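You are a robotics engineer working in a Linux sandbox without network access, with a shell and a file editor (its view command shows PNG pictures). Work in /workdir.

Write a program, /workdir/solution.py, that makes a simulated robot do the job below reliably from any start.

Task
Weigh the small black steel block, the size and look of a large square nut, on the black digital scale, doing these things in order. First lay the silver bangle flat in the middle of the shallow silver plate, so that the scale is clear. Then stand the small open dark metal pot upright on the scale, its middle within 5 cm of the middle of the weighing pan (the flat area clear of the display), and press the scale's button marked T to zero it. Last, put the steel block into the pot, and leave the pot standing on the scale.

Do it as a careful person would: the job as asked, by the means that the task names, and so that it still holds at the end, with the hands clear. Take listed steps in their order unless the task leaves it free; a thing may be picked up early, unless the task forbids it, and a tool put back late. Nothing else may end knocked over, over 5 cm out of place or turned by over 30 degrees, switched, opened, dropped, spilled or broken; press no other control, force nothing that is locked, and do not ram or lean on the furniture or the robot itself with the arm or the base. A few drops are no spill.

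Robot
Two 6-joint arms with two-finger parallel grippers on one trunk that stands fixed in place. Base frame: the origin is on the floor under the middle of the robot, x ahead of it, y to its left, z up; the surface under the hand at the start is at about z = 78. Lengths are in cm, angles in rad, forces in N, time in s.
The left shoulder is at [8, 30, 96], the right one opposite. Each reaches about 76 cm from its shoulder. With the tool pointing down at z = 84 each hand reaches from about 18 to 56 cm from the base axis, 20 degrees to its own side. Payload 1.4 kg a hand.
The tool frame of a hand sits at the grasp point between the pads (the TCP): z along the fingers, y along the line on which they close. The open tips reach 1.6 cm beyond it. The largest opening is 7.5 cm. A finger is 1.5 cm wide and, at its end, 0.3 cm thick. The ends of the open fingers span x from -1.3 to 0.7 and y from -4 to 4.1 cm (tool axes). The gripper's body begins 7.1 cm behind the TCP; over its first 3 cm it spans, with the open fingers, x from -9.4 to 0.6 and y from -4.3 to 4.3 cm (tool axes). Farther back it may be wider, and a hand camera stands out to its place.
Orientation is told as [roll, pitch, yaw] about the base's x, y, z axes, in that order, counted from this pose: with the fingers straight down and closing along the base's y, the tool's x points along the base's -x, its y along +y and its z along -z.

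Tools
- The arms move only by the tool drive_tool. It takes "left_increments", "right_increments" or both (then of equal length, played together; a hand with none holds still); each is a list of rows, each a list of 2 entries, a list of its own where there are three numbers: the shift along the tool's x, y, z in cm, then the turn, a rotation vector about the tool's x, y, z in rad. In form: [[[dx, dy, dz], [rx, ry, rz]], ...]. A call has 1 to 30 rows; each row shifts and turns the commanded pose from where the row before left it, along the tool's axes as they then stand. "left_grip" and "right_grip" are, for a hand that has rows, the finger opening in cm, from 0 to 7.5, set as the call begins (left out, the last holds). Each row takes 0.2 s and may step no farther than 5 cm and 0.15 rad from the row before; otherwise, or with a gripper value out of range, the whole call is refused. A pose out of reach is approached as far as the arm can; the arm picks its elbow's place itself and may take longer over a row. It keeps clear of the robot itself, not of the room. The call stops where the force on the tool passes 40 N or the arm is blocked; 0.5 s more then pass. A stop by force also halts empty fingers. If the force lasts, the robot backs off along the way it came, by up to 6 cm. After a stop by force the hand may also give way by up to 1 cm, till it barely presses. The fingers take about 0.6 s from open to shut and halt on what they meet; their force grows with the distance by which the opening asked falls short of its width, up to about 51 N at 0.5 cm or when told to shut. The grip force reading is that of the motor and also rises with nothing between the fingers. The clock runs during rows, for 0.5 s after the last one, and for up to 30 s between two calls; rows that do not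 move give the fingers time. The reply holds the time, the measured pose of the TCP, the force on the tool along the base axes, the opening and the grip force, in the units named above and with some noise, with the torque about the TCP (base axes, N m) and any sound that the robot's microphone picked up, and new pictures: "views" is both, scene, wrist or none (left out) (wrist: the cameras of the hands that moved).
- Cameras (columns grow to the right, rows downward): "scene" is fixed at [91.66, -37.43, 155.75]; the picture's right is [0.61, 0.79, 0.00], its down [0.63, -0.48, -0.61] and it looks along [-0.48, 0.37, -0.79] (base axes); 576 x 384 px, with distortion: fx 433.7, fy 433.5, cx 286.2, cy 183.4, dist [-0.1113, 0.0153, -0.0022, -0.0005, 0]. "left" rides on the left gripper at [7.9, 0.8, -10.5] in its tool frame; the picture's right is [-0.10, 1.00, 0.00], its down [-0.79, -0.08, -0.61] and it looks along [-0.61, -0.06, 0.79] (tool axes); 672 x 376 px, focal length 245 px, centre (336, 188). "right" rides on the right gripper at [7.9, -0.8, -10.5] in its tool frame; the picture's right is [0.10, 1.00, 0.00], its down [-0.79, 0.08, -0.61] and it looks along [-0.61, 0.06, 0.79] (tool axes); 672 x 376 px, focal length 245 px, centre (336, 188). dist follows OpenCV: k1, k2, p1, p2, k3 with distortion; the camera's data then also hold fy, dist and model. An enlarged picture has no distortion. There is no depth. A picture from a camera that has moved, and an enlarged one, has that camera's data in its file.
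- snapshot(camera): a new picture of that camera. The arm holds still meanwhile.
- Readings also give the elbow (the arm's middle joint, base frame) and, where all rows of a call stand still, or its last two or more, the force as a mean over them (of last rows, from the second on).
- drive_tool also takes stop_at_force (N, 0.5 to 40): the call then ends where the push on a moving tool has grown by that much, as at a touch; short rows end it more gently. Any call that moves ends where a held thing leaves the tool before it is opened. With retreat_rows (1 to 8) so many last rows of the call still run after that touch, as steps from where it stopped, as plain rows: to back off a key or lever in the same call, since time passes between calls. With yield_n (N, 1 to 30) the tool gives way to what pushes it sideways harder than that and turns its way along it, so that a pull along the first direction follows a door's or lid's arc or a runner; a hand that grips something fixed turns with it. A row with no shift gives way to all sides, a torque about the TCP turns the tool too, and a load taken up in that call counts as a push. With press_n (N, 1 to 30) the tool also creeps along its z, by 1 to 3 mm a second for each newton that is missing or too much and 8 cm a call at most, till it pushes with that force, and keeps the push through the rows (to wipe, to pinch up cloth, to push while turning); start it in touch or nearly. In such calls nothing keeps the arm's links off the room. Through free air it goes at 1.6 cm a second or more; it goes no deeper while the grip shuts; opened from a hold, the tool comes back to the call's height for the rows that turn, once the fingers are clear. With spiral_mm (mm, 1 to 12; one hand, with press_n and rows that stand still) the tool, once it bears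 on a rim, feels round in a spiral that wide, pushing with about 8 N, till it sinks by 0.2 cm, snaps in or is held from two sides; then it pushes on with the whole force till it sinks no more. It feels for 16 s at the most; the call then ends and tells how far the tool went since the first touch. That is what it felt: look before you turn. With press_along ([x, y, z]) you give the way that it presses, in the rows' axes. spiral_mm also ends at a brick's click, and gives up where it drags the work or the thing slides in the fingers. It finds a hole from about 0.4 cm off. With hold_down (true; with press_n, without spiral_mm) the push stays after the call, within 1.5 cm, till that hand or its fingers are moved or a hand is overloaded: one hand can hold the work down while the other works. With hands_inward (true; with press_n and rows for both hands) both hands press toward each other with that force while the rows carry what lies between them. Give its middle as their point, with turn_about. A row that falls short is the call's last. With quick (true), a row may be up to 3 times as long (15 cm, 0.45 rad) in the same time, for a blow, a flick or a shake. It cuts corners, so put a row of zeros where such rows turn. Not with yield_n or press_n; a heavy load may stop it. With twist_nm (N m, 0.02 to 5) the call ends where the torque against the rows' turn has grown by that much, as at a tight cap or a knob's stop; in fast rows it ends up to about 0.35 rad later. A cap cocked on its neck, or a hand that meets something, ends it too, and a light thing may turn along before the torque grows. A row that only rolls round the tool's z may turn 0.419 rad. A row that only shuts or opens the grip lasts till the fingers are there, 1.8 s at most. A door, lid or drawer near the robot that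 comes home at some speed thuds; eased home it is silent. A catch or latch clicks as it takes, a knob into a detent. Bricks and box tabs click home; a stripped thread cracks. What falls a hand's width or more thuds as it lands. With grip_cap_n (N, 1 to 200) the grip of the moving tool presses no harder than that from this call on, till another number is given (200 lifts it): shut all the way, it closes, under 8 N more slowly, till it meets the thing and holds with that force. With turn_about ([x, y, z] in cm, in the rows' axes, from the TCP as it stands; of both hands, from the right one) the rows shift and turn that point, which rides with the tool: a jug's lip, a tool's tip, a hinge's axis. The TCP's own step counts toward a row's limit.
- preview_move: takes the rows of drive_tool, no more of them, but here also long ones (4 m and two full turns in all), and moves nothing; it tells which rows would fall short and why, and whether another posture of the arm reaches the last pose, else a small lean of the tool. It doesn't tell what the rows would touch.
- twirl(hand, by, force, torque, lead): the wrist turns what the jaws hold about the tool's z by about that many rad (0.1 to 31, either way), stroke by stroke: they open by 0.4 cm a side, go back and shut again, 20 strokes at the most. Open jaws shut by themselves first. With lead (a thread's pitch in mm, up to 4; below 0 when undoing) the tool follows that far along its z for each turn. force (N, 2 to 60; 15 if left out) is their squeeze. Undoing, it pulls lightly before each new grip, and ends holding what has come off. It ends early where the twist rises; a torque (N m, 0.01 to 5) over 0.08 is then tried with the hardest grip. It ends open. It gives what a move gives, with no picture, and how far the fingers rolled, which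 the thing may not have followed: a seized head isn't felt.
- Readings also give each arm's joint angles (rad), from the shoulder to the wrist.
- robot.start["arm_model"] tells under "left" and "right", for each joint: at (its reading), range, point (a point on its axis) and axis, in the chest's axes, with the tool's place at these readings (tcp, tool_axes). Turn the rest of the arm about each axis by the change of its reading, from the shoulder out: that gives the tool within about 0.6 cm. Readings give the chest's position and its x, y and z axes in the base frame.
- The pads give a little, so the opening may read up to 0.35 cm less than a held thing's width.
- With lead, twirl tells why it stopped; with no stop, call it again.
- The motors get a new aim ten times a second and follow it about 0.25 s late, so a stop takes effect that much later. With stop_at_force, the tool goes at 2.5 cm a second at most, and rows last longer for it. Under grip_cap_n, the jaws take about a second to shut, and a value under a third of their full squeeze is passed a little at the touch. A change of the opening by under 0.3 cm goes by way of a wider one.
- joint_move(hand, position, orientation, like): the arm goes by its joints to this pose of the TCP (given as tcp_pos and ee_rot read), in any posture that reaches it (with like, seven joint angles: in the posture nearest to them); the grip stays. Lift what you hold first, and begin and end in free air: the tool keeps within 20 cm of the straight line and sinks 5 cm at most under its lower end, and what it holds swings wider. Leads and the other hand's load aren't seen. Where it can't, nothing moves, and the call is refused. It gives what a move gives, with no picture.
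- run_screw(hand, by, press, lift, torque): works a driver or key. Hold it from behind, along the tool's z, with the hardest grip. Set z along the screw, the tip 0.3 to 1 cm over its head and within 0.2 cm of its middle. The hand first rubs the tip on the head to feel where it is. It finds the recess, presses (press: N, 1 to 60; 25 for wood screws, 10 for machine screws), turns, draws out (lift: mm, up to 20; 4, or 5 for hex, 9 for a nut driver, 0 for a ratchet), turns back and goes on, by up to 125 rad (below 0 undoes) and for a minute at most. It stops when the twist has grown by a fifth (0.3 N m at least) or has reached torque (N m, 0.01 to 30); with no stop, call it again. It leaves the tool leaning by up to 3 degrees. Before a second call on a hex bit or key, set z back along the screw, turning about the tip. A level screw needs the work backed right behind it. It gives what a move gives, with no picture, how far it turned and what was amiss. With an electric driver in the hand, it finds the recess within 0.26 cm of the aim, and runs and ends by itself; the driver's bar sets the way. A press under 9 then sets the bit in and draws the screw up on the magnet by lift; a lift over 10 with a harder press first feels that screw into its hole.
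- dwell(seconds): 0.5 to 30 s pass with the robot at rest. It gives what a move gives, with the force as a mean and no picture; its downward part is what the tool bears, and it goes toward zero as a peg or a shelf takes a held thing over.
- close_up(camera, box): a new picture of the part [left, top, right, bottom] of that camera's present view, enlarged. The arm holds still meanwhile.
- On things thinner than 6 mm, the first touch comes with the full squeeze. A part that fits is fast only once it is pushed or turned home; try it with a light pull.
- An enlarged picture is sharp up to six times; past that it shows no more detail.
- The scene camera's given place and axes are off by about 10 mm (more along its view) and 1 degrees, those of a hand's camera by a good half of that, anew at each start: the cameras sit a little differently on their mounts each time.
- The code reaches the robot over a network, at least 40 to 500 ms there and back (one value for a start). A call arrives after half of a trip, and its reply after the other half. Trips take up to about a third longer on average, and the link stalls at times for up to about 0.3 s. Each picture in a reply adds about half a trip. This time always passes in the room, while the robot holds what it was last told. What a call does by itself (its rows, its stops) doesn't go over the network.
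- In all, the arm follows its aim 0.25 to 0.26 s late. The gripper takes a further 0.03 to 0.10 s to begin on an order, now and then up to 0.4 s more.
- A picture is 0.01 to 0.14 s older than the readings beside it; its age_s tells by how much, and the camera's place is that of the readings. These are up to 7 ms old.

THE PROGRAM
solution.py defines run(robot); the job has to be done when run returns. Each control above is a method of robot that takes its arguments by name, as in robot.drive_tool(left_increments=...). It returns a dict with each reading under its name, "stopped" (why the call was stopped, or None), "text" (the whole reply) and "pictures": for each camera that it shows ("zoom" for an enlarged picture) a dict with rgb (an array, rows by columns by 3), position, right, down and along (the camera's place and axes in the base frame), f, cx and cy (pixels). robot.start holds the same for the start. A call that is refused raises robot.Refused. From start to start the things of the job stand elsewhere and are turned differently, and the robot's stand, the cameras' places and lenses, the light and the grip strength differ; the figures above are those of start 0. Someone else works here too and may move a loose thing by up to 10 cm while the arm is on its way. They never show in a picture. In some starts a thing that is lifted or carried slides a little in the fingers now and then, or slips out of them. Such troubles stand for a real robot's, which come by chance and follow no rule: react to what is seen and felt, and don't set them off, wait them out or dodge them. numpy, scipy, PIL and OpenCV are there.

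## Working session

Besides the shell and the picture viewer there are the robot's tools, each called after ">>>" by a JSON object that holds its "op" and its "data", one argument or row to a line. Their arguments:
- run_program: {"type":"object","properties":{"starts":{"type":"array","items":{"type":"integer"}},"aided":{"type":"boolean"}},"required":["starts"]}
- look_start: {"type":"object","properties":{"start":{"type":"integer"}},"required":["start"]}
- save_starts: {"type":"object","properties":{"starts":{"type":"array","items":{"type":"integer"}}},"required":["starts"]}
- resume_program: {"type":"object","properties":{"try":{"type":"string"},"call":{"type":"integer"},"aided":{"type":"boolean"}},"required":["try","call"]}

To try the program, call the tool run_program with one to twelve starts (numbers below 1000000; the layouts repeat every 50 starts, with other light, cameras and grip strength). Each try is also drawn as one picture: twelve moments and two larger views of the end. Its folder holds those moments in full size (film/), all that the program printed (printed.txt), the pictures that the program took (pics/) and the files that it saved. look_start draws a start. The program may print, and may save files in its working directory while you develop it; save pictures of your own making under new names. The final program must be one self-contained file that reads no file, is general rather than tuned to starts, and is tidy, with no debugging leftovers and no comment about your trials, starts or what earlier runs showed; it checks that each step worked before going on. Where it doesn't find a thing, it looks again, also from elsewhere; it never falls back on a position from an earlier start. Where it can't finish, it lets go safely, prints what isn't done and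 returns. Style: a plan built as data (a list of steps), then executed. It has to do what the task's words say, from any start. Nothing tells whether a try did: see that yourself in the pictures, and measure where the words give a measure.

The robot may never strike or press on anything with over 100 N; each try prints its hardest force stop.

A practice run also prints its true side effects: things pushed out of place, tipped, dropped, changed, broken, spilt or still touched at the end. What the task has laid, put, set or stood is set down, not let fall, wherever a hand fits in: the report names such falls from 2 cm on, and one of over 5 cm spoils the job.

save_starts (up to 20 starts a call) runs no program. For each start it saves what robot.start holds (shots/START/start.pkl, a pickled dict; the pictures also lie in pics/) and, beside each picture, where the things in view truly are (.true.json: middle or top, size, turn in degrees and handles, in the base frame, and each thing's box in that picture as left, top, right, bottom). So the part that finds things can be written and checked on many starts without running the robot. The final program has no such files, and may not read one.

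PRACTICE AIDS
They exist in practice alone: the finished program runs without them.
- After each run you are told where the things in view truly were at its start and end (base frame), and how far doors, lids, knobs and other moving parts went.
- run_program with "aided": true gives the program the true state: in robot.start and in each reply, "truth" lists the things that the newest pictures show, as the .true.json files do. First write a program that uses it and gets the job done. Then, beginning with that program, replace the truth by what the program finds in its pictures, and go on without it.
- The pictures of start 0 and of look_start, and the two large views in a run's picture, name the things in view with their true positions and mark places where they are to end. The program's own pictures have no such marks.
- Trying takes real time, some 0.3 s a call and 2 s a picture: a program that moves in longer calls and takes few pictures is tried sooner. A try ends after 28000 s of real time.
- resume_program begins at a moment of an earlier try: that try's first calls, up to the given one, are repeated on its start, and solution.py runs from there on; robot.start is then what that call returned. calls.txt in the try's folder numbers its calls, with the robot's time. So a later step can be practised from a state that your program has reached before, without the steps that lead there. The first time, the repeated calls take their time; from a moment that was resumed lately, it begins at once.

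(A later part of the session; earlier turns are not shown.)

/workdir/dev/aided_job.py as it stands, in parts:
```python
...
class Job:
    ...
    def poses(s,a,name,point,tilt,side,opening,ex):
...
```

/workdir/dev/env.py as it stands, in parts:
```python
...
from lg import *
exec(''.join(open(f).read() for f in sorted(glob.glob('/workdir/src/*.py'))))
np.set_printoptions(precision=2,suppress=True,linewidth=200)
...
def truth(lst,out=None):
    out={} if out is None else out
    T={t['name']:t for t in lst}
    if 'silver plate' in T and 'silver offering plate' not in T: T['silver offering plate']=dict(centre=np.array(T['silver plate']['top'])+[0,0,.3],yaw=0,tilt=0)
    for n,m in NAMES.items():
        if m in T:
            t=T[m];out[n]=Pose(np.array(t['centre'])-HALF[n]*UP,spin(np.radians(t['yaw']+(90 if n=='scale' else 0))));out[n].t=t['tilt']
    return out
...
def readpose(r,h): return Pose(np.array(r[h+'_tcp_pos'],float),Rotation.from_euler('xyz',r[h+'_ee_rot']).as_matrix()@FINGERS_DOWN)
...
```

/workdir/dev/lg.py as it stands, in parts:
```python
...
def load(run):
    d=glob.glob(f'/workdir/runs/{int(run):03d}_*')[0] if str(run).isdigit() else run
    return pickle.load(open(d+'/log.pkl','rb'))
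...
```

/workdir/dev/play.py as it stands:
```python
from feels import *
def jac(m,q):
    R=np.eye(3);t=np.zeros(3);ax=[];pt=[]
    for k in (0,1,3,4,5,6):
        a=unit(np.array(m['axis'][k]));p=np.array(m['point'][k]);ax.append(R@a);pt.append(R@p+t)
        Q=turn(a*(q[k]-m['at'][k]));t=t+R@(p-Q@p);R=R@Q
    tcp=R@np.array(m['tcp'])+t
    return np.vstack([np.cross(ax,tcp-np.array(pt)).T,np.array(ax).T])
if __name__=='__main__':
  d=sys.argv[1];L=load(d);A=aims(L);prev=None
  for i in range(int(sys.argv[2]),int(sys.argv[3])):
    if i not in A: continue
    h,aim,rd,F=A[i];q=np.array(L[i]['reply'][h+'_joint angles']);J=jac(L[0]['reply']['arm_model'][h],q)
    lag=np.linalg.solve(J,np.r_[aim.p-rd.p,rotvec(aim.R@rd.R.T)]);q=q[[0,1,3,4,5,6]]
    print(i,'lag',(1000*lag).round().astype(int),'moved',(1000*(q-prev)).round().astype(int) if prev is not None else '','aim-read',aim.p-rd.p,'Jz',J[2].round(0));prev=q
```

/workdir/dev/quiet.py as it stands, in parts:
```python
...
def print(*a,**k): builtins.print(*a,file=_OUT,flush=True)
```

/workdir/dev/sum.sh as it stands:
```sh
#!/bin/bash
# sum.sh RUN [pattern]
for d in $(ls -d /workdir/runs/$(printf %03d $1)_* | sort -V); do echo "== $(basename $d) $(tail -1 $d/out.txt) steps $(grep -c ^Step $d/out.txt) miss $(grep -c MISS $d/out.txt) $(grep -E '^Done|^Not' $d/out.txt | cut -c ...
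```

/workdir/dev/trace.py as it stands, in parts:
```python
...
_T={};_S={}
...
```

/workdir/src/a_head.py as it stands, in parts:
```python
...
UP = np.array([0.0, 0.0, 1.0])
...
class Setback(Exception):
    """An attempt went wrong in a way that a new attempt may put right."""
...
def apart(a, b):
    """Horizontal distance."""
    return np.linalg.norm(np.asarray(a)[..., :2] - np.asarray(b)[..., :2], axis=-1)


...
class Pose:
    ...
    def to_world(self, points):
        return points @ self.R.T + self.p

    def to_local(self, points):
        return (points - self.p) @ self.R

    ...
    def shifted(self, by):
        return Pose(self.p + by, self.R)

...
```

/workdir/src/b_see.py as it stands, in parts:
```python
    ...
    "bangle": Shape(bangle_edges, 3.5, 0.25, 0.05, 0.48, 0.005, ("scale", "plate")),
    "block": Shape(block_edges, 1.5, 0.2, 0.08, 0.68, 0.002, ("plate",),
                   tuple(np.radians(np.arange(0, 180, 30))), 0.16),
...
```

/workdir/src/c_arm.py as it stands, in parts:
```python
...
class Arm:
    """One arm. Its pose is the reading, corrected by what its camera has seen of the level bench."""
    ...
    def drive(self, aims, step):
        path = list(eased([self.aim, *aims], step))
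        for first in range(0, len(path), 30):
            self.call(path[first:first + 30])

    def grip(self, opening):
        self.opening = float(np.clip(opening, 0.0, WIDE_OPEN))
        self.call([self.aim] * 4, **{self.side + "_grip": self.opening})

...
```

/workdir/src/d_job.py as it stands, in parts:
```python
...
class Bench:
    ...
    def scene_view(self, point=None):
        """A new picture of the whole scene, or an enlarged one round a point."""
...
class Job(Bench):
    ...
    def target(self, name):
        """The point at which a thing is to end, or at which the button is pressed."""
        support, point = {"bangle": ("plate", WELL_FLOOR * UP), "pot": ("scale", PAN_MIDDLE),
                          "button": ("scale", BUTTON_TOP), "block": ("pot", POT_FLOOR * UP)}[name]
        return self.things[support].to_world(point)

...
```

>>> {"op": "run_program", "data": {
  "starts": [50,51,52,53,54,55,56,57,58,59,60,62],
  "aided": true
}}

```text
start 50: the program ran to its end; ended at 402 s after 254 calls; force stops 0; side effects: none; picture: runs/012_start50/film.png
truly, at the start (base frame, cm): silver bangle middle [48.8, -6.6, 80.1], turned -90.0 degrees; silver plate top [64.3, 19.6, 78.5], turned -101.0 degrees; punch pot middle [59.2, -29.6, 80.7], turned -70.0 degrees; scale pan top [48.8, -6.6, 79.8], turned -90.0 degrees; scale tare button middle [38.4, -12.1, 79.9], slid to -0.0 (shut 0.0, open 0.2); steel die block middle [41.1, 20.7, 78.8], turned 106.0 degrees; scale middle [47.0, -6.6, 78.9], turned -90.0 degrees; middle left upper drawer middle [42.7, -12.5, 63.7], slid to 0.0 (shut 0.0, open 34.0)
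truly, at the end (base frame, cm): silver bangle middle [64.8, 19.4, 78.8], turned -73.0 degrees; silver plate top [64.2, 19.4, 78.5], turned -101.0 degrees; punch pot middle [48.9, -6.0, 82.5], turned -44.0 degrees; scale pan top [48.8, -6.6, 79.8], turned -90.0 degrees; scale tare button middle [38.4, -12.1, 79.9], slid to -0.0 (shut 0.0, open 0.2); steel die block middle [49.5, -6.6, 81.0], turned 40.0 degrees; scale middle [47.0, -6.6, 78.9], turned -90.0 degrees; far left upper drawer middle [42.7, 44.5, 63.7], slid to 0.0 (shut 0.0, open 34.0)
truly, parts that move: scale tare button slides from 0 (shut) to 2 (open) mm: -0 at the start, -0 to 2 on the way, -0 at the end; middle left upper drawer slides from 0 (shut) to 340 (open) mm: 0 at the start, 0 to 0 on the way, 0 at the end; far left upper drawer slides from 0 (shut) to 340 (open) mm: 0 at the start, 0 to 0 on the way, 0 at the end; middle left lower drawer slides from 0 (shut) to 340 (open) mm: 0 at the start, 0 to 0 on the way, 0 at the end

start 51: the program ran to its end; ended at 391 s after 261 calls; force stops 0; side effects: none; picture: runs/012_start51/film.png
truly, at the start (base frame, cm): silver bangle middle [58.7, 0.0, 80.1], turned -90.0 degrees; silver plate top [66.2, 26.5, 78.5], turned -174.0 degrees; punch pot middle [60.9, -27.6, 80.7], turned -164.0 degrees; scale pan top [58.7, 0.0, 79.8], turned -90.0 degrees; scale tare button middle [48.3, -5.5, 79.9], slid to -0.0 (shut 0.0, open 0.2); steel die block middle [45.1, 24.7, 78.8], turned -41.0 degrees; scale middle [56.9, 0.0, 78.9], turned -90.0 degrees; middle left upper drawer middle [42.7, -12.5, 63.7], slid to 0.0 (shut 0.0, open 34.0)
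truly, at the end (base frame, cm): silver bangle middle [66.8, 26.5, 78.8], turned -52.0 degrees; silver plate top [66.2, 26.5, 78.5], turned -174.0 degrees; punch pot middle [58.8, 0.6, 82.5], turned -129.0 degrees; scale pan top [58.7, 0.0, 79.8], turned -90.0 degrees; scale tare button middle [48.3, -5.5, 79.9], slid to -0.0 (shut 0.0, open 0.2); steel die block middle [60.2, -0.1, 81.0], turned -29.0 degrees
truly, parts that move: scale tare button slides from 0 (shut) to 2 (open) mm: -0 at the start, -0 to 2 on the way, -0 at the end; middle left upper drawer slides from 0 (shut) to 340 (open) mm: 0 at the start, 0 to 0 on the way, 0 at the end; far left upper drawer slides from 0 (shut) to 340 (open) mm: 0 at the start, 0 to 0 on the way, 0 at the end; middle left lower drawer slides from 0 (shut) to 340 (open) mm: 0 at the start, 0 to 0 on the way, 0 at the end; far left lower drawer slides from 0 (shut) to 340 (open) mm: 0 at the start, 0 to 0 on the way, 0 at the end

start 52: the program ran to its end; ended at 323 s after 258 calls; force stops 0; side effects: none; picture: runs/012_start52/film.png
truly, at the start (base frame, cm): silver bangle middle [37.8, -5.0, 80.1], turned -90.0 degrees; silver plate top [45.0, 24.1, 78.5], turned 162.0 degrees; punch pot middle [50.3, -19.2, 80.7], turned -172.0 degrees; scale pan top [37.8, -5.0, 79.8], turned -90.0 degrees; scale tare button middle [27.4, -10.5, 79.9], slid to -0.0 (shut 0.0, open 0.2); steel die block middle [24.2, 11.0, 78.8], turned -86.0 degrees; scale middle [36.0, -5.0, 78.9], turned -90.0 degrees; silver offering plate middle [45.0, 24.1, 78.8], turned 162.0 degrees; middle left upper drawer middle [42.7, -17.5, 63.7], slid to 0.0 (shut 0.0, open 34.0)
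truly, at the end (base frame, cm): silver bangle middle [45.1, 24.1, 78.8], turned -54.0 degrees; silver plate top [45.0, 24.1, 78.5], turned 162.0 degrees; punch pot middle [38.1, -4.1, 82.5], turned -150.0 degrees; scale pan top [37.8, -5.0, 79.8], turned -90.0 degrees; scale tare button middle [27.4, -10.5, 79.9], slid to -0.0 (shut 0.0, open 0.2); steel die block middle [38.2, -4.3, 81.0], turned -44.0 degrees; silver offering plate middle [45.0, 24.1, 78.8], turned 162.0 degrees; scale middle [36.0, -5.0, 78.9], turned -90.0 degrees; far left upper drawer middle [42.7, 39.5, 63.7], slid to 0.0 (shut 0.0, open 34.0)
truly, parts that move: scale tare button slides from 0 (shut) to 2 (open) mm: -0 at the start, -0 to 2 on the way, -0 at the end; middle left upper drawer slides from 0 (shut) to 340 (open) mm: 0 at the start, 0 to 0 on the way, 0 at the end; far left upper drawer slides from 0 (shut) to 340 (open) mm: 0 at the start, 0 to 0 on the way, 0 at the end; middle left lower drawer slides from 0 (shut) to 340 (open) mm: 0 at the start, 0 to 0 on the way, 0 at the end; far left lower drawer slides from 0 (shut) to 340 (open) mm: 0 at the start, 0 to 0 on the way, 0 at the end

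start 53: the program ran to its end; ended at 305 s after 244 calls; force stops 0; side effects: none; picture: runs/012_start53/film.png
truly, at the start (base frame, cm): silver bangle middle [48.8, -20.1, 80.1], turned -90.0 degrees; silver plate top [66.6, 3.2, 78.5], turned -54.0 degrees; punch pot middle [45.4, -42.3, 80.7], turned 129.0 degrees; scale pan top [48.8, -20.1, 79.8], turned -90.0 degrees; scale tare button middle [38.4, -25.6, 79.9], slid to -0.0 (shut 0.0, open 0.2); steel die block middle [27.7, -10.1, 78.8], turned -158.0 degrees; scale middle [47.0, -20.1, 78.9], turned -90.0 degrees; middle left upper drawer middle [42.7, -17.5, 63.7], slid to 0.0 (shut 0.0, open 34.0)
truly, at the end (base frame, cm): silver bangle middle [67.2, 2.9, 78.8], turned -78.0 degrees; silver plate top [66.5, 3.2, 78.5], turned -55.0 degrees; punch pot middle [48.5, -20.1, 82.5], turned 164.0 degrees; scale pan top [48.8, -20.1, 79.8], turned -90.0 degrees; scale tare button middle [38.4, -25.6, 79.9], slid to -0.0 (shut 0.0, open 0.2); scale middle [47.0, -20.1, 78.9], turned -90.0 degrees; far left upper drawer middle [42.7, 39.5, 63.7], slid to 0.0 (shut 0.0, open 34.0)
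truly, parts that move: scale tare button slides from 0 (shut) to 2 (open) mm: -0 at the start, -0 to 2 on the way, -0 at the end; middle left upper drawer slides from 0 (shut) to 340 (open) mm: 0 at the start, 0 to 0 on the way, 0 at the end; far left upper drawer slides from 0 (shut) to 340 (open) mm: 0 at the start, 0 to 0 on the way, 0 at the end; middle left lower drawer slides from 0 (shut) to 340 (open) mm: 0 at the start, 0 to 0 on the way, 0 at the end

start 54: the program ran to its end; ended at 330 s after 245 calls; force stops 0; side effects: none; picture: runs/012_start54/film.png
truly, at the start (base frame, cm): silver bangle middle [48.8, -9.6, 80.1], turned -90.0 degrees; silver plate top [57.8, 11.5, 78.5], turned 118.0 degrees; punch pot middle [52.4, -26.5, 80.7], turned 40.0 degrees; scale pan top [48.8, -9.6, 79.8], turned -90.0 degrees; scale tare button middle [38.4, -15.1, 79.9], slid to -0.0 (shut 0.0, open 0.2); steel die block middle [36.4, 16.6, 78.8], turned -140.0 degrees; scale middle [47.0, -9.6, 78.9], turned -90.0 degrees; silver offering plate middle [57.8, 11.5, 78.8], turned 118.0 degrees; middle left upper drawer middle [42.7, -17.5, 63.7], slid to 0.0 (shut 0.0, open 34.0); far left upper drawer middle [42.7, 39.5, 63.7], slid to 0.0 (shut 0.0, open 34.0)
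truly, at the end (base frame, cm): silver bangle middle [58.4, 11.5, 78.8], turned -86.0 degrees; silver plate top [57.9, 11.7, 78.5], turned 118.0 degrees; punch pot middle [48.8, -9.7, 82.5], turned 62.0 degrees; scale pan top [48.8, -9.6, 79.8], turned -90.0 degrees; scale tare button middle [38.4, -15.1, 79.9], slid to -0.0 (shut 0.0, open 0.2); steel die block middle [48.8, -9.8, 81.0], turned -154.0 degrees; scale middle [47.0, -9.6, 78.9], turned -90.0 degrees; far left upper drawer middle [42.7, 39.5, 63.7], slid to 0.0 (shut 0.0, open 34.0)
truly, parts that move: scale tare button slides from 0 (shut) to 2 (open) mm: -0 at the start, -0 to 2 on the way, -0 at the end; middle left upper drawer slides from 0 (shut) to 340 (open) mm: 0 at the start, 0 to 0 on the way, 0 at the end; far left upper drawer slides from 0 (shut) to 340 (open) mm: 0 at the start, 0 to 0 on the way, 0 at the end; middle left lower drawer slides from 0 (shut) to 340 (open) mm: 0 at the start, 0 to 0 on the way, 0 at the end; far left lower drawer slides from 0 (shut) to 340 (open) mm: 0 at the start, 0 to 0 on the way, 0 at the end

start 55: the program ran to its end; ended at 352 s after 243 calls; force stops 0; side effects: none; picture: runs/012_start55/film.png
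truly, at the start (base frame, cm): silver bangle middle [31.5, 0.0, 80.1], turned -90.0 degrees; silver plate top [42.0, 32.6, 78.5], turned -13.0 degrees; punch pot middle [42.5, -18.1, 80.7], turned 141.0 degrees; scale pan top [31.5, 0.0, 79.8], turned -90.0 degrees; scale tare button middle [21.1, -5.5, 79.9], slid to -0.0 (shut 0.0, open 0.2); steel die block middle [20.8, 17.6, 78.8], turned -97.0 degrees; scale middle [29.7, 0.0, 78.9], turned -90.0 degrees; silver offering plate middle [42.0, 32.6, 78.8], turned -13.0 degrees; middle left upper drawer middle [37.7, -12.5, 63.7], slid to 0.0 (shut 0.0, open 34.0)
truly, at the end (base frame, cm): silver bangle middle [42.1, 32.6, 78.8], turned -34.0 degrees; silver plate top [42.0, 32.5, 78.5], turned -13.0 degrees; punch pot middle [31.4, 0.6, 82.5], turned 175.0 degrees; scale pan top [31.5, 0.0, 79.8], turned -90.0 degrees; scale tare button middle [21.1, -5.5, 79.9], slid to -0.0 (shut 0.0, open 0.2); steel die block middle [32.1, -0.3, 81.0], turned -143.0 degrees; silver offering plate middle [42.0, 32.5, 78.8], turned -13.0 degrees; scale middle [29.7, 0.0, 78.9], turned -90.0 degrees
truly, parts that move: scale tare button slides from 0 (shut) to 2 (open) mm: -0 at the start, -0 to 2 on the way, -0 at the end; middle left upper drawer slides from 0 (shut) to 340 (open) mm: 0 at the start, 0 to 0 on the way, 0 at the end; far left upper drawer slides from 0 (shut) to 340 (open) mm: 0 at the start, 0 to 0 on the way, 0 at the end; far left lower drawer slides from 0 (shut) to 340 (open) mm: 0 at the start, 0 to 0 on the way, 0 at the end

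start 56: the program ran to its end; ended at 321 s after 248 calls; force stops 0; side effects: none; picture: runs/012_start56/film.png
truly, at the start (base frame, cm): silver bangle middle [51.5, -5.0, 80.1], turned -90.0 degrees; silver plate top [57.6, 22.8, 78.5], turned 22.0 degrees; punch pot middle [54.4, -20.0, 80.7], turned -91.0 degrees; scale pan top [51.5, -5.0, 79.8], turned -90.0 degrees; scale tare button middle [41.1, -10.5, 79.9], slid to -0.0 (shut 0.0, open 0.2); steel die block middle [30.3, 3.7, 78.8], turned -87.0 degrees; scale middle [49.7, -5.0, 78.9], turned -90.0 degrees; middle left upper drawer middle [42.7, -17.5, 63.7], slid to 0.0 (shut 0.0, open 34.0); silver offering plate middle [57.6, 22.8, 78.8], turned 22.0 degrees
truly, at the end (base frame, cm): silver bangle middle [58.2, 22.9, 78.8], turned -82.0 degrees; silver plate top [57.6, 22.8, 78.5], turned 23.0 degrees; punch pot middle [51.8, -4.7, 82.5], turned -74.0 degrees; scale pan top [51.5, -5.0, 79.8], turned -90.0 degrees; scale tare button middle [41.1, -10.5, 79.9], slid to -0.0 (shut 0.0, open 0.2); steel die block middle [52.1, -4.6, 81.0], turned -161.0 degrees; silver offering plate middle [57.6, 22.8, 78.8], turned 23.0 degrees
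truly, parts that move: scale tare button slides from 0 (shut) to 2 (open) mm: -0 at the start, -0 to 2 on the way, -0 at the end; middle left upper drawer slides from 0 (shut) to 340 (open) mm: 0 at the start, 0 to 0 on the way, 0 at the end; far left upper drawer slides from 0 (shut) to 340 (open) mm: 0 at the start, 0 to 0 on the way, 0 at the end; middle left lower drawer slides from 0 (shut) to 340 (open) mm: 0 at the start, 0 to 0 on the way, 0 at the end; far left lower drawer slides from 0 (shut) to 340 (open) mm: 0 at the start, 0 to 0 on the way, 0 at the end

start 57: the program ran to its end; ended at 342 s after 227 calls; force stops 0; side effects: none; picture: runs/012_start57/film.png
truly, at the start (base frame, cm): silver bangle middle [40.2, 5.0, 80.1], turned -90.0 degrees; silver plate top [45.7, 36.8, 78.5], turned -64.0 degrees; punch pot middle [43.9, -13.7, 80.7], turned -51.0 degrees; scale pan top [40.2, 5.0, 79.8], turned -90.0 degrees; scale tare button middle [29.8, -0.5, 79.9], slid to -0.0 (shut 0.0, open 0.2); steel die block middle [33.2, 16.9, 78.8], turned -2.0 degrees; scale middle [38.4, 5.0, 78.9], turned -90.0 degrees; middle left upper drawer middle [42.7, -7.5, 63.7], slid to 0.0 (shut 0.0, open 34.0); silver offering plate middle [45.7, 36.8, 78.8], turned -64.0 degrees; doming punch middle [75.0, -46.7, 78.5], turned -69.0 degrees; round punch middle [73.7, -52.9, 78.2], turned -99.0 degrees; round punch middle [74.6, -53.1, 78.4], turned -97.0 degrees; stub punch middle [77.1, -49.1, 79.0], turned 111.0 degrees; green plastic cap middle [72.3, -56.5, 78.5], turned -111.0 degrees; liner punch middle [75.7, -52.7, 78.3], turned -96.0 degrees; silver crown middle [85.1, -34.5, 87.5], turned -87.0 degrees
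truly, at the end (base frame, cm): silver bangle middle [45.8, 37.0, 78.8], turned -44.0 degrees; silver plate top [45.7, 37.0, 78.5], turned -64.0 degrees; punch pot middle [40.0, 5.5, 82.5], turned -29.0 degrees; scale pan top [40.2, 5.0, 79.8], turned -90.0 degrees; scale tare button middle [29.8, -0.5, 79.9], slid to -0.0 (shut 0.0, open 0.2); steel die block middle [40.1, 5.3, 81.0], turned -36.0 degrees; silver offering plate middle [45.7, 37.0, 78.8], turned -64.0 degrees; scale middle [38.4, 5.0, 78.9], turned -90.0 degrees
truly, parts that move: scale tare button slides from 0 (shut) to 2 (open) mm: -0 at the start, -0 to 2 on the way, -0 at the end; middle left upper drawer slides from 0 (shut) to 340 (open) mm: 0 at the start, 0 to 0 on the way, 0 at the end; far left upper drawer slides from 0 (shut) to 340 (open) mm: 0 at the start, 0 to 0 on the way, 0 at the end; middle left lower drawer slides from 0 (shut) to 340 (open) mm: 0 at the start, 0 to 0 on the way, 0 at the end

start 58: the program ran to its end; ended at 386 s after 252 calls; force stops 0; side effects: none; picture: runs/012_start58/film.png
truly, at the start (base frame, cm): silver bangle middle [48.8, -13.1, 80.1], turned -90.0 degrees; silver plate top [53.8, 14.9, 78.5], turned 27.0 degrees; punch pot middle [57.4, -42.8, 80.7], turned 80.0 degrees; scale pan top [48.8, -13.1, 79.8], turned -90.0 degrees; scale tare button middle [38.4, -18.6, 79.9], slid to -0.0 (shut 0.0, open 0.2); steel die block middle [39.2, 3.7, 78.8], turned -151.0 degrees; scale middle [47.0, -13.1, 78.9], turned -90.0 degrees; silver offering plate middle [53.8, 14.9, 78.8], turned 27.0 degrees; middle left upper drawer middle [42.7, -12.5, 63.7], slid to 0.0 (shut 0.0, open 34.0)
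truly, at the end (base frame, cm): silver bangle middle [54.4, 14.9, 78.8], turned -68.0 degrees; silver plate top [53.8, 14.9, 78.5], turned 27.0 degrees; punch pot middle [48.8, -13.3, 82.5], turned 119.0 degrees; scale pan top [48.8, -13.1, 79.8], turned -90.0 degrees; scale tare button middle [38.4, -18.6, 79.9], slid to -0.0 (shut 0.0, open 0.2); steel die block middle [49.1, -13.2, 81.0], turned -161.0 degrees; scale middle [47.0, -13.1, 78.9], turned -90.0 degrees; silver offering plate middle [53.8, 14.9, 78.8], turned 27.0 degrees
truly, parts that move: scale tare button slides from 0 (shut) to 2 (open) mm: -0 at the start, -0 to 2 on the way, -0 at the end; middle left upper drawer slides from 0 (shut) to 340 (open) mm: 0 at the start, 0 to 0 on the way, 0 at the end; far left upper drawer slides from 0 (shut) to 340 (open) mm: 0 at the start, 0 to 0 on the way, 0 at the end; middle left lower drawer slides from 0 (shut) to 340 (open) mm: 0 at the start, 0 to 0 on the way, 0 at the end; far left lower drawer slides from 0 (shut) to 340 (open) mm: 0 at the start, 0 to 0 on the way, 0 at the end

start 59: the program ran to its end; ended at 368 s after 279 calls; force stops 0; side effects: none; picture: runs/012_start59/film.png
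truly, at the start (base frame, cm): silver bangle middle [55.2, -10.0, 80.1], turned -90.0 degrees; silver plate top [54.6, 21.9, 78.5], turned -173.0 degrees; punch pot middle [53.7, -28.1, 80.7], turned 87.0 degrees; scale pan top [55.2, -10.0, 79.8], turned -90.0 degrees; scale tare button middle [44.8, -15.5, 79.9], slid to -0.0 (shut 0.0, open 0.2); steel die block middle [44.2, 9.4, 78.8], turned 85.0 degrees; scale middle [53.4, -10.0, 78.9], turned -90.0 degrees; silver offering plate middle [54.6, 21.9, 78.8], turned -173.0 degrees
truly, at the end (base frame, cm): silver bangle middle [55.2, 21.8, 78.8], turned -65.0 degrees; silver plate top [54.6, 21.7, 78.5], turned -173.0 degrees; punch pot middle [55.6, -9.8, 82.5], turned 112.0 degrees; scale pan top [55.2, -10.0, 79.8], turned -90.0 degrees; scale tare button middle [44.8, -15.5, 79.9], slid to -0.0 (shut 0.0, open 0.2); silver offering plate middle [54.6, 21.7, 78.8], turned -173.0 degrees; scale middle [53.4, -10.0, 78.9], turned -90.0 degrees
truly, parts that move: scale tare button slides from 0 (shut) to 2 (open) mm: -0 at the start, -0 to 2 on the way, -0 at the end; middle left upper drawer slides from 0 (shut) to 340 (open) mm: 0 at the start, 0 to 0 on the way, 0 at the end; middle left lower drawer slides from 0 (shut) to 340 (open) mm: 0 at the start, 0 to 0 on the way, 0 at the end; far left upper drawer slides from 0 (shut) to 340 (open) mm: 0 at the start, 0 to 0 on the way, 0 at the end; far left lower drawer slides from 0 (shut) to 340 (open) mm: 0 at the start, 0 to 0 on the way, 0 at the end

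start 60: the program ran to its end; ended at 406 s after 262 calls; force stops 0; side effects: none; picture: runs/012_start60/film.png
truly, at the start (base frame, cm): silver bangle middle [48.8, -13.7, 80.1], turned -90.0 degrees; silver plate top [55.3, 17.6, 78.5], turned 80.0 degrees; punch pot middle [43.3, -35.8, 80.7], turned 20.0 degrees; scale pan top [48.8, -13.7, 79.8], turned -90.0 degrees; scale tare button middle [38.4, -19.2, 79.9], slid to -0.0 (shut 0.0, open 0.2); steel die block middle [36.3, 15.6, 78.8], turned -169.0 degrees; scale middle [47.0, -13.7, 78.9], turned -90.0 degrees; silver offering plate middle [55.3, 17.6, 78.8], turned 80.0 degrees; far left upper drawer middle [42.7, 44.5, 63.7], slid to 0.0 (shut 0.0, open 34.0); middle left upper drawer middle [42.7, -12.5, 63.7], slid to 0.0 (shut 0.0, open 34.0)
truly, at the end (base frame, cm): silver bangle middle [55.8, 17.6, 78.8], turned -63.0 degrees; silver plate top [55.3, 17.6, 78.5], turned 80.0 degrees; punch pot middle [48.6, -13.6, 82.5], turned 51.0 degrees; scale pan top [48.8, -13.7, 79.8], turned -90.0 degrees; scale tare button middle [38.4, -19.2, 79.9], slid to -0.0 (shut 0.0, open 0.2); steel die block middle [48.7, -13.7, 81.0], turned 115.0 degrees; scale middle [47.0, -13.7, 78.9], turned -90.0 degrees; silver offering plate middle [55.3, 17.6, 78.8], turned 80.0 degrees
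truly, parts that move: scale tare button slides from 0 (shut) to 2 (open) mm: -0 at the start, -0 to 2 on the way, -0 at the end; far left upper drawer slides from 0 (shut) to 340 (open) mm: 0 at the start, 0 to 0 on the way, 0 at the end; middle left upper drawer slides from 0 (shut) to 340 (open) mm: 0 at the start, 0 to 0 on the way, 0 at the end; middle left lower drawer slides from 0 (shut) to 340 (open) mm: 0 at the start, 0 to 0 on the way, 0 at the end; far left lower drawer slides from 0 (shut) to 340 (open) mm: 0 at the start, 0 to 0 on the way, 0 at the end

start 62: the program ran to its end; ended at 325 s after 257 calls; force stops 0; side effects: none; picture: runs/012_start62/film.png
truly, at the start (base frame, cm): silver bangle middle [35.1, 0.0, 80.1], turned -90.0 degrees; silver plate top [45.0, 32.8, 78.5], turned 52.0 degrees; punch pot middle [54.8, -12.5, 80.7], turned 131.0 degrees; scale pan top [35.1, 0.0, 79.8], turned -90.0 degrees; scale tare button middle [24.7, -5.5, 79.9], slid to -0.0 (shut 0.0, open 0.2); steel die block middle [22.5, 21.1, 78.8], turned 1.0 degrees; scale middle [33.3, 0.0, 78.9], turned -90.0 degrees; silver offering plate middle [45.0, 32.8, 78.8], turned 52.0 degrees; middle left upper drawer middle [37.7, -12.5, 63.7], slid to 0.0 (shut 0.0, open 34.0)
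truly, at the end (base frame, cm): silver bangle middle [44.9, 32.6, 78.8], turned -37.0 degrees; silver plate top [45.1, 32.5, 78.5], turned 52.0 degrees; punch pot middle [35.0, 0.5, 82.5], turned 157.0 degrees; scale pan top [35.1, 0.0, 79.8], turned -90.0 degrees; scale tare button middle [24.7, -5.5, 79.9], slid to -0.0 (shut 0.0, open 0.2); steel die block middle [35.2, 0.1, 81.0], turned -48.0 degrees; silver offering plate middle [45.1, 32.5, 78.8], turned 52.0 degrees; scale middle [33.3, 0.0, 78.9], turned -90.0 degrees
truly, parts that move: scale tare button slides from 0 (shut) to 2 (open) mm: -0 at the start, -0 to 2 on the way, -0 at the end; middle left upper drawer slides from 0 (shut) to 340 (open) mm: 0 at the start, 0 to 0 on the way, 0 at the end; far left upper drawer slides from 0 (shut) to 340 (open) mm: 0 at the start, 0 to 0 on the way, 0 at the end; far left lower drawer slides from 0 (shut) to 340 (open) mm: 0 at the start, 0 to 0 on the way, 0 at the end
```

```bash
cd /workdir; dev/sum.sh 12 'true (pot|block|plate|scale)'; python3 dev/feels2.py 12 | awk '{print $2,$3,$4,$5}' | sed 's/dz */dz /' | awk '{k=$1" "$2; v[k]=v[k]" "$4} END{for(k in v) print k, v[k]}' | sort
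```

```text
== 012_start50 calls 255 time 398.9 steps 4 miss 1 Done: the block is in the pot on the zeroed scale.
   true pot [49.3  -6.2  79.75] -> [48.9  -6.   79.75] tilt 0
   true block [49.9 -6.7 80.2] -> [49.5 -6.6 80.2] tilt 0
== 012_start51 calls 262 time 388.1 steps 4 miss 3 Done: the block is in the pot on the zeroed scale.
   true pot [ 60.9  -27.6   77.95] -> [ 56.2  -21.7   77.95] tilt 0
== 012_start52 calls 259 time 321.4 steps 4 miss 0 Done: the block is in the pot on the zeroed scale.
   true pot [ 50.3  -19.2   77.95] -> [ 57.5  -20.1   77.95] tilt 0
== 012_start53 calls 245 time 304.2 steps 4 miss 0 Done: the block is in the pot on the zeroed scale.
   true pot [ 48.8  -20.    79.75] -> [ 48.5  -20.1   79.75] tilt 0
== 012_start54 calls 246 time 328.9 steps 4 miss 5 Done: the block is in the pot on the zeroed scale.
   true pot [ 52.4  -26.5   77.95] -> [ 56.7  -33.3   77.95] tilt 0
   true pot [49.   -9.4  79.75] -> [48.8  -9.7  79.75] tilt 0
== 012_start55 calls 244 time 349.3 steps 4 miss 5 Done: the block is in the pot on the zeroed scale.
== 012_start56 calls 249 time 320.0 steps 4 miss 0 Done: the block is in the pot on the zeroed scale.
== 012_start57 calls 228 time 339.2 steps 4 miss 1 Done: the block is in the pot on the zeroed scale.
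== 012_start58 calls 253 time 382.6 steps 4 miss 1 Done: the block is in the pot on the zeroed scale.
   true pot [ 57.4  -42.8   77.95] -> [ 54.5  -47.4   77.95] tilt 0
== 012_start59 calls 280 time 366.6 steps 4 miss 12 Done: the block is in the pot on the zeroed scale.
   true pot [ 53.7  -28.1   77.95] -> [ 63.3  -30.7   77.95] tilt 0
   true block [44.2  9.4 78. ] -> [43.9  9.3 78. ] tilt 0
== 012_start60 calls 263 time 403.2 steps 4 miss 3 Done: the block is in the pot on the zeroed scale.
   true pot [ 43.3  -35.8   77.95] -> [ 36.2  -35.3   77.95] tilt 0
== 012_start62 calls 258 time 324.1 steps 4 miss 5 Done: the block is in the pot on the zeroed scale.
   true plate [45.  32.8 78. ] -> [45.1 32.5 78. ] tilt 0
   true block [22.5 21.1 78. ] -> [22.6 20.6 78. ] tilt 0
lay1 T  0.05 0.01 0.06 0.09 0.14 -0.03 -0.00 0.14 0.02 0.05 0.10 0.11
lay2 T  0.22 0.27 0.15 0.47 0.17 0.26 0.23 0.30 0.28 0.23 0.48 0.07
press1 T  -0.20 -0.11 -0.05 -0.43 -0.30 -0.75 -0.32 0.21 -0.34 -0.66 -0.31 -0.19
put1 T  0.52 -0.21 -0.03 -0.16 1.15 0.26 -0.11 0.36 -0.06 -0.06 1.08 0.41
put2 F  0.08 0.16 -0.08 0.08 0.13 0.07 0.11 0.03 0.08 0.02 0.12 0.07
stand1 F  0.13 -0.01 -0.05 0.03 -0.09 -0.01 0.01 -0.10 -0.21 -0.47 0.07 0.08
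stand2 T  -0.04 0.13 0.10 0.03 0.21 0.26 0.18 0.48 0.01 0.05 0.12 0.17
```

View /workdir/runs/012_start59/film.png

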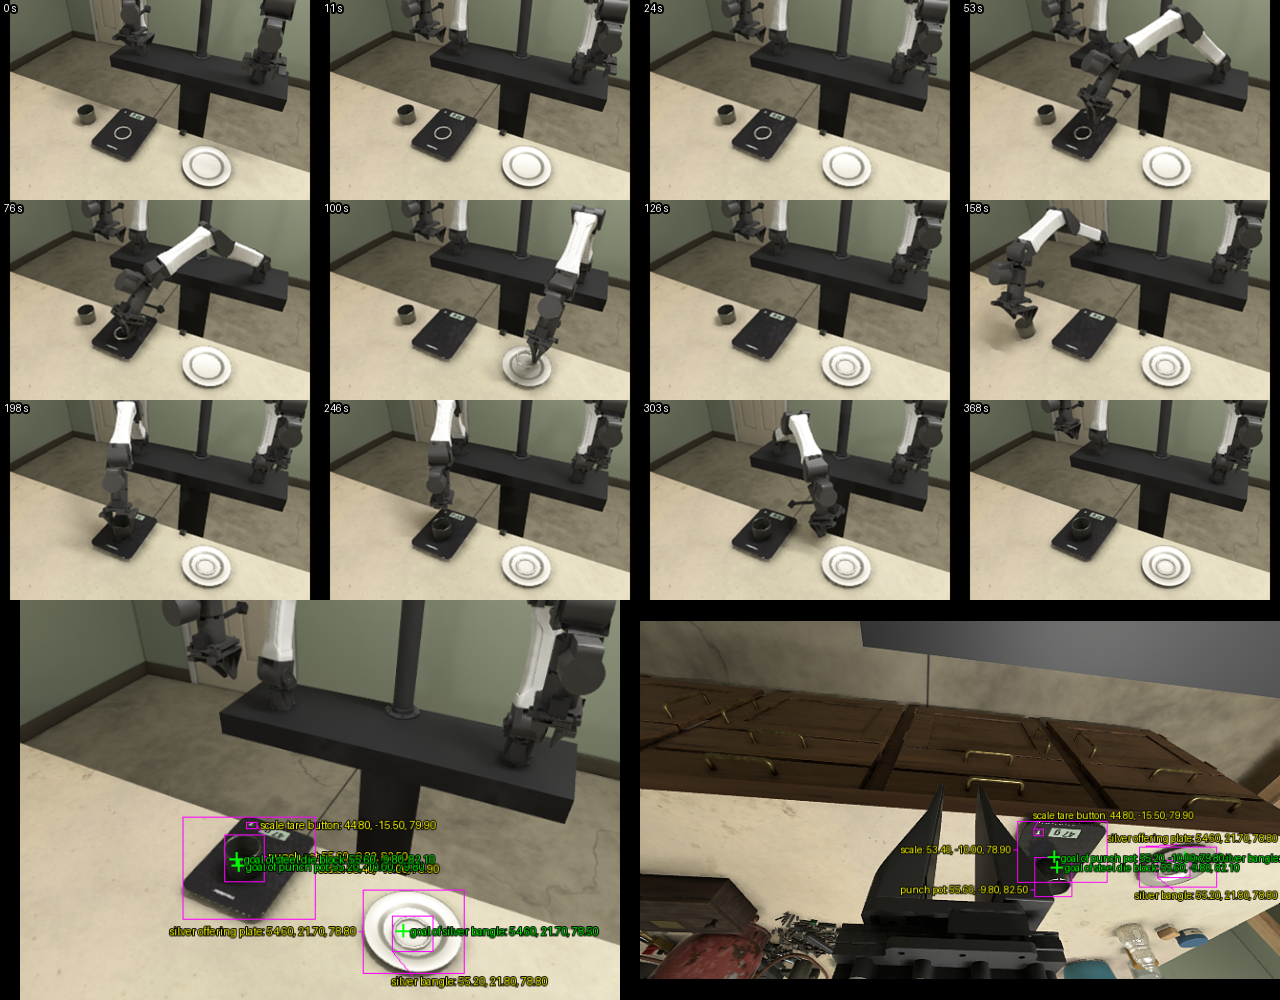

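```bash
cd /workdir && for s in 59 54 51 60 50; do echo == $s; grep MISS runs/012_start$s/out.txt | cut -c1-100; done; grep -E "block" runs/012_start59/out.txt | cut -c1-100 | tail -22
```

```text
== 59
  [11] scene  block  m0.59 v1.00 n0.56 err [0.43 1.32 0.  ]  MISS
  [12] zoom   block  m0.60 v1.00 n0.45 err [-0.96  1.16  0.  ]  MISS
  [13] zoom   block  m0.39 v1.00 n0.38 err [-4.49  7.48  0.  ]  MISS
  [14] zoom   block  m0.47 v1.00 n0.00 err [-12.44  -4.07   0.  ]  MISS
  [15] scene  block  m0.59 v1.00 n0.56 err [0.45 1.32 0.  ]  MISS
  [16] zoom   block  m0.60 v1.00 n0.46 err [-0.99  1.16  0.  ]  MISS
  [17] zoom   block  m0.45 v1.00 n0.40 err [-11.92  -3.89   0.  ]  MISS
  [25] left   block  m0.57 v1.00 n0.52 err [-7.78  3.28  0.  ] lift -0.02 slant [0. 0.] MISS
  [88] zoom   block  m0.60 v1.00 n0.43 err [ 0.17 -0.49  0.  ]  MISS
  [98] right  pot    m0.28 v1.00 n0.25 err [-5.89  0.68  0.05] lift 0.04 slant [-0.2 -0.2] MISS
  [159] zoom   block  m0.62 v1.00 n0.46 err [ 0.15 -0.49  0.  ]  MISS
  [195] zoom   block  m0.62 v1.00 n0.43 err [ 0.21 -0.47  0.  ]  MISS
== 54
  [80] right  pot    m0.22 v1.00 n0.16 err [-4.41  2.08  0.05] lift -0.23 slant [0.2 0.1] MISS
  [181] right  block  m0.54 v1.00 n0.47 err [-0.59  3.46  0.  ] lift 0.02 slant [-0. -0.] MISS
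  [181] right  block  m0.57 v1.00 n0.54 err [-2.05  2.27  0.  ] lift -0.05 slant [0. 0.] MISS
  [185] right  block  m0.62 v1.00 n0.39 err [0.09 2.99 0.  ] lift 0.11 slant [ 0. -0.] MISS
  [185] right  block  m0.62 v1.00 n0.39 err [0.09 2.99 0.  ] lift 0.11 slant [ 0. -0.] MISS
== 51
  [74] zoom   block  m0.63 v1.00 n0.00 err [ 0.2  -0.96  0.  ]  MISS
  [84] right  pot    m0.31 v1.00 n0.31 err [ 9.86 -4.43  0.05] lift 0.18 slant [ 0.2 -0.7] MISS
  [151] zoom   block  m0.63 v1.00 n0.48 err [ 0.24 -0.96  0.  ]  MISS
== 60
  [85] right  pot    m0.14 v0.96 n0.13 err [ 3.49 -0.22  0.05] lift -0.21 slant [ 0.1 -0.2] MISS
  [187] right  block  m0.47 v1.00 n0.42 err [-1.34  2.25  0.  ] lift 0.11 slant [0. 0.] MISS
  [187] right  block  m0.63 v1.00 n0.47 err [-0.3   1.94  0.  ] lift -0.08 slant [-0.  0.] MISS
== 50
  [214] left   block  m0.59 v1.00 n0.35 err [0.21 0.14 0.  ] lift -0.03 slant [-0.  0.] MISS
  [11] scene  block  m0.59 v1.00 n0.56 err [0.43 1.32 0.  ]  MISS
  [12] zoom   block  m0.60 v1.00 n0.45 err [-0.96  1.16  0.  ]  MISS
  [13] zoom   block  m0.39 v1.00 n0.38 err [-4.49  7.48  0.  ]  MISS
  [14] zoom   block  m0.47 v1.00 n0.00 err [-12.44  -4.07   0.  ]  MISS
  [15] scene  block  m0.59 v1.00 n0.56 err [0.45 1.32 0.  ]  MISS
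  [16] zoom   block  m0.60 v1.00 n0.46 err [-0.99  1.16  0.  ]  MISS
  [17] zoom   block  m0.45 v1.00 n0.40 err [-11.92  -3.89   0.  ]  MISS
  [25] left   block  m0.57 v1.00 n0.52 err [-7.78  3.28  0.  ] lift -0.02 slant [0. 0.] MISS
  [25] left   block  m0.95 v1.00 n0.64 err [-0.55 -0.43  0.  ] lift -0.01 slant [-0.  0.] 
  [88] zoom   block  m0.60 v1.00 n0.43 err [ 0.17 -0.49  0.  ]  MISS
  [159] zoom   block  m0.62 v1.00 n0.46 err [ 0.15 -0.49  0.  ]  MISS
  [195] zoom   block  m0.62 v1.00 n0.43 err [ 0.21 -0.47  0.  ]  MISS
Step: put the steel block into the pot
  [200] right  block  m0.96 v1.00 n0.50 err [-0.54  0.89  0.  ] lift -0.07 slant [-0.  0.] 
  [203] right  block  m0.96 v1.00 n0.00 err [-0.59  0.84  0.  ] lift 0.04 slant [0. 0.] 
  [209] right  block  m0.94 v1.00 n0.00 err [-0.57  0.74  0.  ] lift 0.19 slant [ 0. -0.] 
  [235] right  block  m0.90 v1.00 n0.62 err [-0.54  0.57  0.  ] lift 0.03 slant [0. 0.] 
   true block [44.2  9.4 78. ] -> [43.9  9.3 78. ] tilt 0
Done: the block is in the pot on the zeroed scale.
```

```bash
cd /workdir && grep -c "true pot" runs/010_*/out.txt | tr '\n' ' '; grep -l "left the tool" runs/*/out.txt runs/*/printed.txt 2>/dev/null; cat > dev/t.py <<'P'
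from env import *
for d in sorted(glob.glob('runs/00[1-9]_*')):
    try: L=load(d)
    except Exception: continue
    for i,e in enumerate(L):
        if 'left the tool' in str(e['reply'].get('stopped')):
            print(d,i)
            for k in range(i-4,min(i+3,len(L))):
                r=L[k]['reply']
                if 'left_tcp_pos' not in r: continue
                h='left' if 'left_increments' in L[k]['args'] else 'right'
                print(' ',k,r['time_s'],len(L[k]['args'].get(h+'_increments',[])),r[h+'_tcp_pos'],r[h+'_grip_width'],r[h+'_grip_force'],r['stopped'],r.get('heard'),[(t['name'],t['centre'],t['tilt']) for t in r.get('truth') or [] if t['name'] in('punch pot',)])
P
python3 dev/t.py
```

```text
runs/010_start10/out.txt:1 runs/010_start11/out.txt:1 runs/010_start12/out.txt:0 runs/010_start13/out.txt:1 runs/010_start4/out.txt:1 runs/010_start5/out.txt:1 runs/010_start6/out.txt:3 runs/010_start7/out.txt:8 runs/010_start8/out.txt:2 runs/010_start9/out.txt:1 runs/005_start2/out.txt
runs/005_start9/out.txtTraceback (most recent call last):
  File "/workdir/dev/t.py", line 6, in <module>
    if 'left the tool' in str(e['reply'].get('stopped')):
                              ~^^^^^^^^^
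TypeError: tuple indices must be integers or slices, not str
```

```bash
cd /workdir && sed -i "s/runs\/00\[1-9\]_\*/runs\/005_*/" dev/t.py && python3 dev/t.py; grep -h "true pot" runs/010_start{4,5,6,8,9,10,11,13}/out.txt
```

```text
runs/005_start2 51
  47 72.0 3 [50.15, -19.26, 81.75] 7.51 0.1 None None [('punch pot', [50.3, -19.2, 80.7], 0)]
  48 73.6 4 [50.19, -19.31, 81.72] 6.45 58.6 None None [('punch pot', [50.2, -18.9, 80.7], 0)]
  49 75.8 8 [49.21, -19.49, 83.22] 6.43 58.1 None None [('punch pot', [49.2, -19.1, 82.1], 3)]
  51 79.6 17 [38.67, -5.6, 87.3] 0.0 44.1 stopped in row 15 (right hand): the held thing left the tool; the commanded pose is now the measured one None [('punch pot', [45.3, -16.2, 80.7], 0)]
  53 82.4 10 [38.51, -5.78, 91.5] 0.0 44.6 None None [('punch pot', [45.3, -16.2, 80.7], 0)]
runs/005_start9 43
  39 69.6 9 [53.51, -28.09, 81.81] 7.5 0.2 None None [('punch pot', [53.7, -28.1, 80.7], 0)]
  40 71.3 4 [53.67, -28.06, 81.85] 6.49 59.5 None None [('punch pot', [53.7, -28.1, 80.8], 0)]
  41 73.7 8 [52.97, -28.09, 83.3] 6.49 59.7 None None [('punch pot', [53.0, -28.2, 82.1], 2)]
  43 76.8 17 [54.41, -15.97, 85.69] 0.0 45.4 stopped in row 11 (right hand): the held thing left the tool; the commanded pose is now the measured one None [('punch pot', [53.0, -23.6, 80.7], 0)]
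  45 79.9 10 [54.33, -16.06, 90.21] 0.0 45.9 None None [('punch pot', [53.0, -23.6, 80.7], 0)]
   true pot [49.2  -9.3  79.75] -> [48.7  -9.6  79.75] tilt 0
   true pot [ 42.5  -18.1   77.95] -> [ 39.2  -25.8   77.95] tilt 0
   true pot [ 54.4  -20.    77.95] -> [ 52.8  -21.5   77.95] tilt 0
   true pot [ 52.8  -21.5   77.95] -> [ 50.6  -23.5   77.95] tilt 0
   true pot [51.9  -4.6  79.75] -> [51.2  -5.   79.75] tilt 0
   true pot [ 57.4  -42.8   77.95] -> [ 59.3  -47.6   77.95] tilt 0
   true pot [ 49.7  -13.2   79.85] -> [ 49.1  -13.5   79.75] tilt 0
   true pot [55.7  -9.7  79.85] -> [ 54.8  -10.1   79.75] tilt 0
   true pot [ 49.4  -13.4   79.85] -> [ 48.5  -13.8   79.75] tilt 0
   true pot [55.7   0.8  79.85] -> [54.6   1.5  79.75] tilt 0
   true pot [35.4  -4.6  79.75] -> [34.9  -3.9  79.75] tilt 0
```

```bash
cd /workdir && cat > dev/slides.py <<'P'
from env import *
for run in map(int,sys.argv[1:]):
  for d in sorted(glob.glob('runs/%03d_*'%run)):
    L=load(d);out=[];prev=None
    for i,e in enumerate(L):
        if e['call']!='drive_tool': continue
        r=e['reply'];h='left' if 'left_increments' in e['args'] else 'right'
        w=r[h+'_grip_width']
        if r[h+'_grip_force']<20 or w<.2: prev=None;continue
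        n='bangle' if w<1.2 else 'block' if w<3 else 'pot'
        T=truth(r.get('truth') or [])
        if n not in T: continue
        H=readpose(r,h);s=H.to_local(T[n].p);yaw=T[n].yaw-H.yaw
        if prev is not None and np.linalg.norm(s-prev[0])>.3+.035*np.linalg.norm(H.p-prev[1]) or prev is not None and abs(T[n].t-prev[2])>6: out.append('%d %s %s mv%.0f t%d>%d w%.2f'%(i,n,s-prev[0],np.linalg.norm(H.p-prev[1]),prev[2],T[n].t,w))
        prev=s,H.p,T[n].t
    if out: print(d[5:],' | '.join(out[:6]))
P
python3 dev/slides.py 8 10 11 12
```

```text
008_start1 228 block [-0.39 -0.34 -0.04] mv14 t14>6 w1.83 | 331 block [0.38 0.09 0.11] mv15 t7>14 w1.82
010_start10 119 pot [ 0.08 -0.79  0.02] mv14 t2>2 w6.39 | 235 block [-0.67 -0.38  0.17] mv14 t1>4 w2.14
010_start4 287 block [-0.24  0.89 -0.23] mv14 t1>2 w1.85
011_start16 124 pot [ 0.32  0.1  -0.24] mv2 t3>1 w6.39 | 237 block [0.56 1.38 0.54] mv13 t1>3 w1.87
011_start4 293 block [-0.14  0.77 -0.2 ] mv14 t0>2 w1.80 | 294 block [-0.21  0.87 -0.22] mv15 t2>5 w1.80
011_start5 215 block [0.81 0.29 0.18] mv14 t0>12 w2.19 | 216 block [ 0.55 -0.    0.04] mv8 t12>20 w2.19
012_start54 213 block [-0.33  0.86 -0.19] mv14 t2>3 w1.83
012_start55 210 block [0.94 0.28 0.12] mv15 t0>14 w2.17
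012_start60 226 block [-0.78 -0.33  0.09] mv14 t0>3 w2.14 | 232 block [ 0.11 -0.34 -0.03] mv1 t8>6 w2.14
012_start62 228 block [ 0.63 -0.29 -0.01] mv11 t4>6 w1.81
```

```bash
cd /workdir && cat > dev/exp3.py <<'P'
# ---- dev: drop each thing once on its way
import random as _random
_DROP={'things':('bangle','pot','block')}
_follow=Arm.follow
def _fo(a,poses,step):
    job=_S['job']
    if 'rng' not in _DROP:
        _DROP['rng']=g=_random.Random(int(job.scene.grey.sum())+_DROP.get('seed',0));_DROP['f']={n:g.uniform(*r) for n,r in {'bangle':(.15,.9),'pot':(.2,.85),'block':(.62,.88)}.items() if n in _DROP['things']}
    if a.load and a.load.name in _DROP['f']:
        n=a.load.name;o,t=a.load.origin,job.target(n)
        for k,p in enumerate(poses):
            if apart(p.to_world(a.load.seat.p),o)>=_DROP['f'][n]*apart(o,t):
                f=_DROP['f'].pop(n);_follow(a,poses[:k+1],step);a.grip(a.width+1.2);a.drive([a.aim.shifted(5*UP)],1.5);a.grip(0.0)
                job.scene_view();print('DROPPED',n,'%.2f'%f,'at',_T.get(n),'tilt',_T.get(n+'t'),'scale-local',job.things['scale'].to_local(_T.get(n)))
                raise Setback('injected slip')
    _follow(a,poses,step)
Arm.follow=_fo
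P
python3 - <<'P'
def sub(f,a,b):
    s=open('/workdir/src/'+f).read();assert s.count(a)==1,(f,a,s.count(a));open('/workdir/src/'+f,'w').write(s.replace(a,b))
sub('b_see.py','0.68, 0.002, ("plate",),','0.68, 0.002, ("plate", "scale"),')
P
sed -n '/^def search/,/^def best_match/p' src/b_see.py | head -30
```

```text
def search(view, name, things, around, radius, doubt=Doubt(), count=3):
    """Matches for a thing within a radius, the best first. The other things are taken as known."""
    shape = SHAPES[name]
    if name == "scale" and name in things:
        shape = replace(shape, yaws=tuple(things[name].yaw + np.radians(np.arange(-15, 16, 7.5))))
    supports = {other: things[other] for other in shape.supports if other in things}
    spots = spots_around(around, radius, max(shape.grid, 1.3 / view.pixels_per_cm(around)))
    spots[:, 2] = surface_height(supports, spots)
    pixels = view.project(spots)
    spots = spots[((pixels > -40) & (pixels < np.add(view.grey.shape[::-1], 40))).all(1)
                  & (spots[:, 0] > BENCH_NEAREST) & (spots[:, 0] < BENCH_FARTHEST)]
    if name != "pot" and "pot" in things:
        view = view.without(things["pot"].to_world(POT_BODY))
    views = {False: view, True: view}
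    if name == "block" and "scale" in things:
        views = {False: view.without(things["scale"].to_world(SCALE_TOP)),
                 True: view.without(things["scale"].to_world(np.vstack([DISPLAY, BUTTON_TOP])))}
    on_scale = spots[:, 2] > TABLE_Z + SCALE_HEIGHT - 0.1
    matches = [fit(views[dark], shape, guess.shifted(-lift * UP), lift, dark, doubt)
               for dark in (False, True) if (on_scale == dark).any() for lift in doubt.lifts
               for guess in scan(views[dark], shape, spots[on_scale == dark] + lift * UP, dark, count)]
    return sorted(matches, key=lambda match: -match.merit)


def best_match(view, name, things, around, radius, doubt=Doubt()):
```

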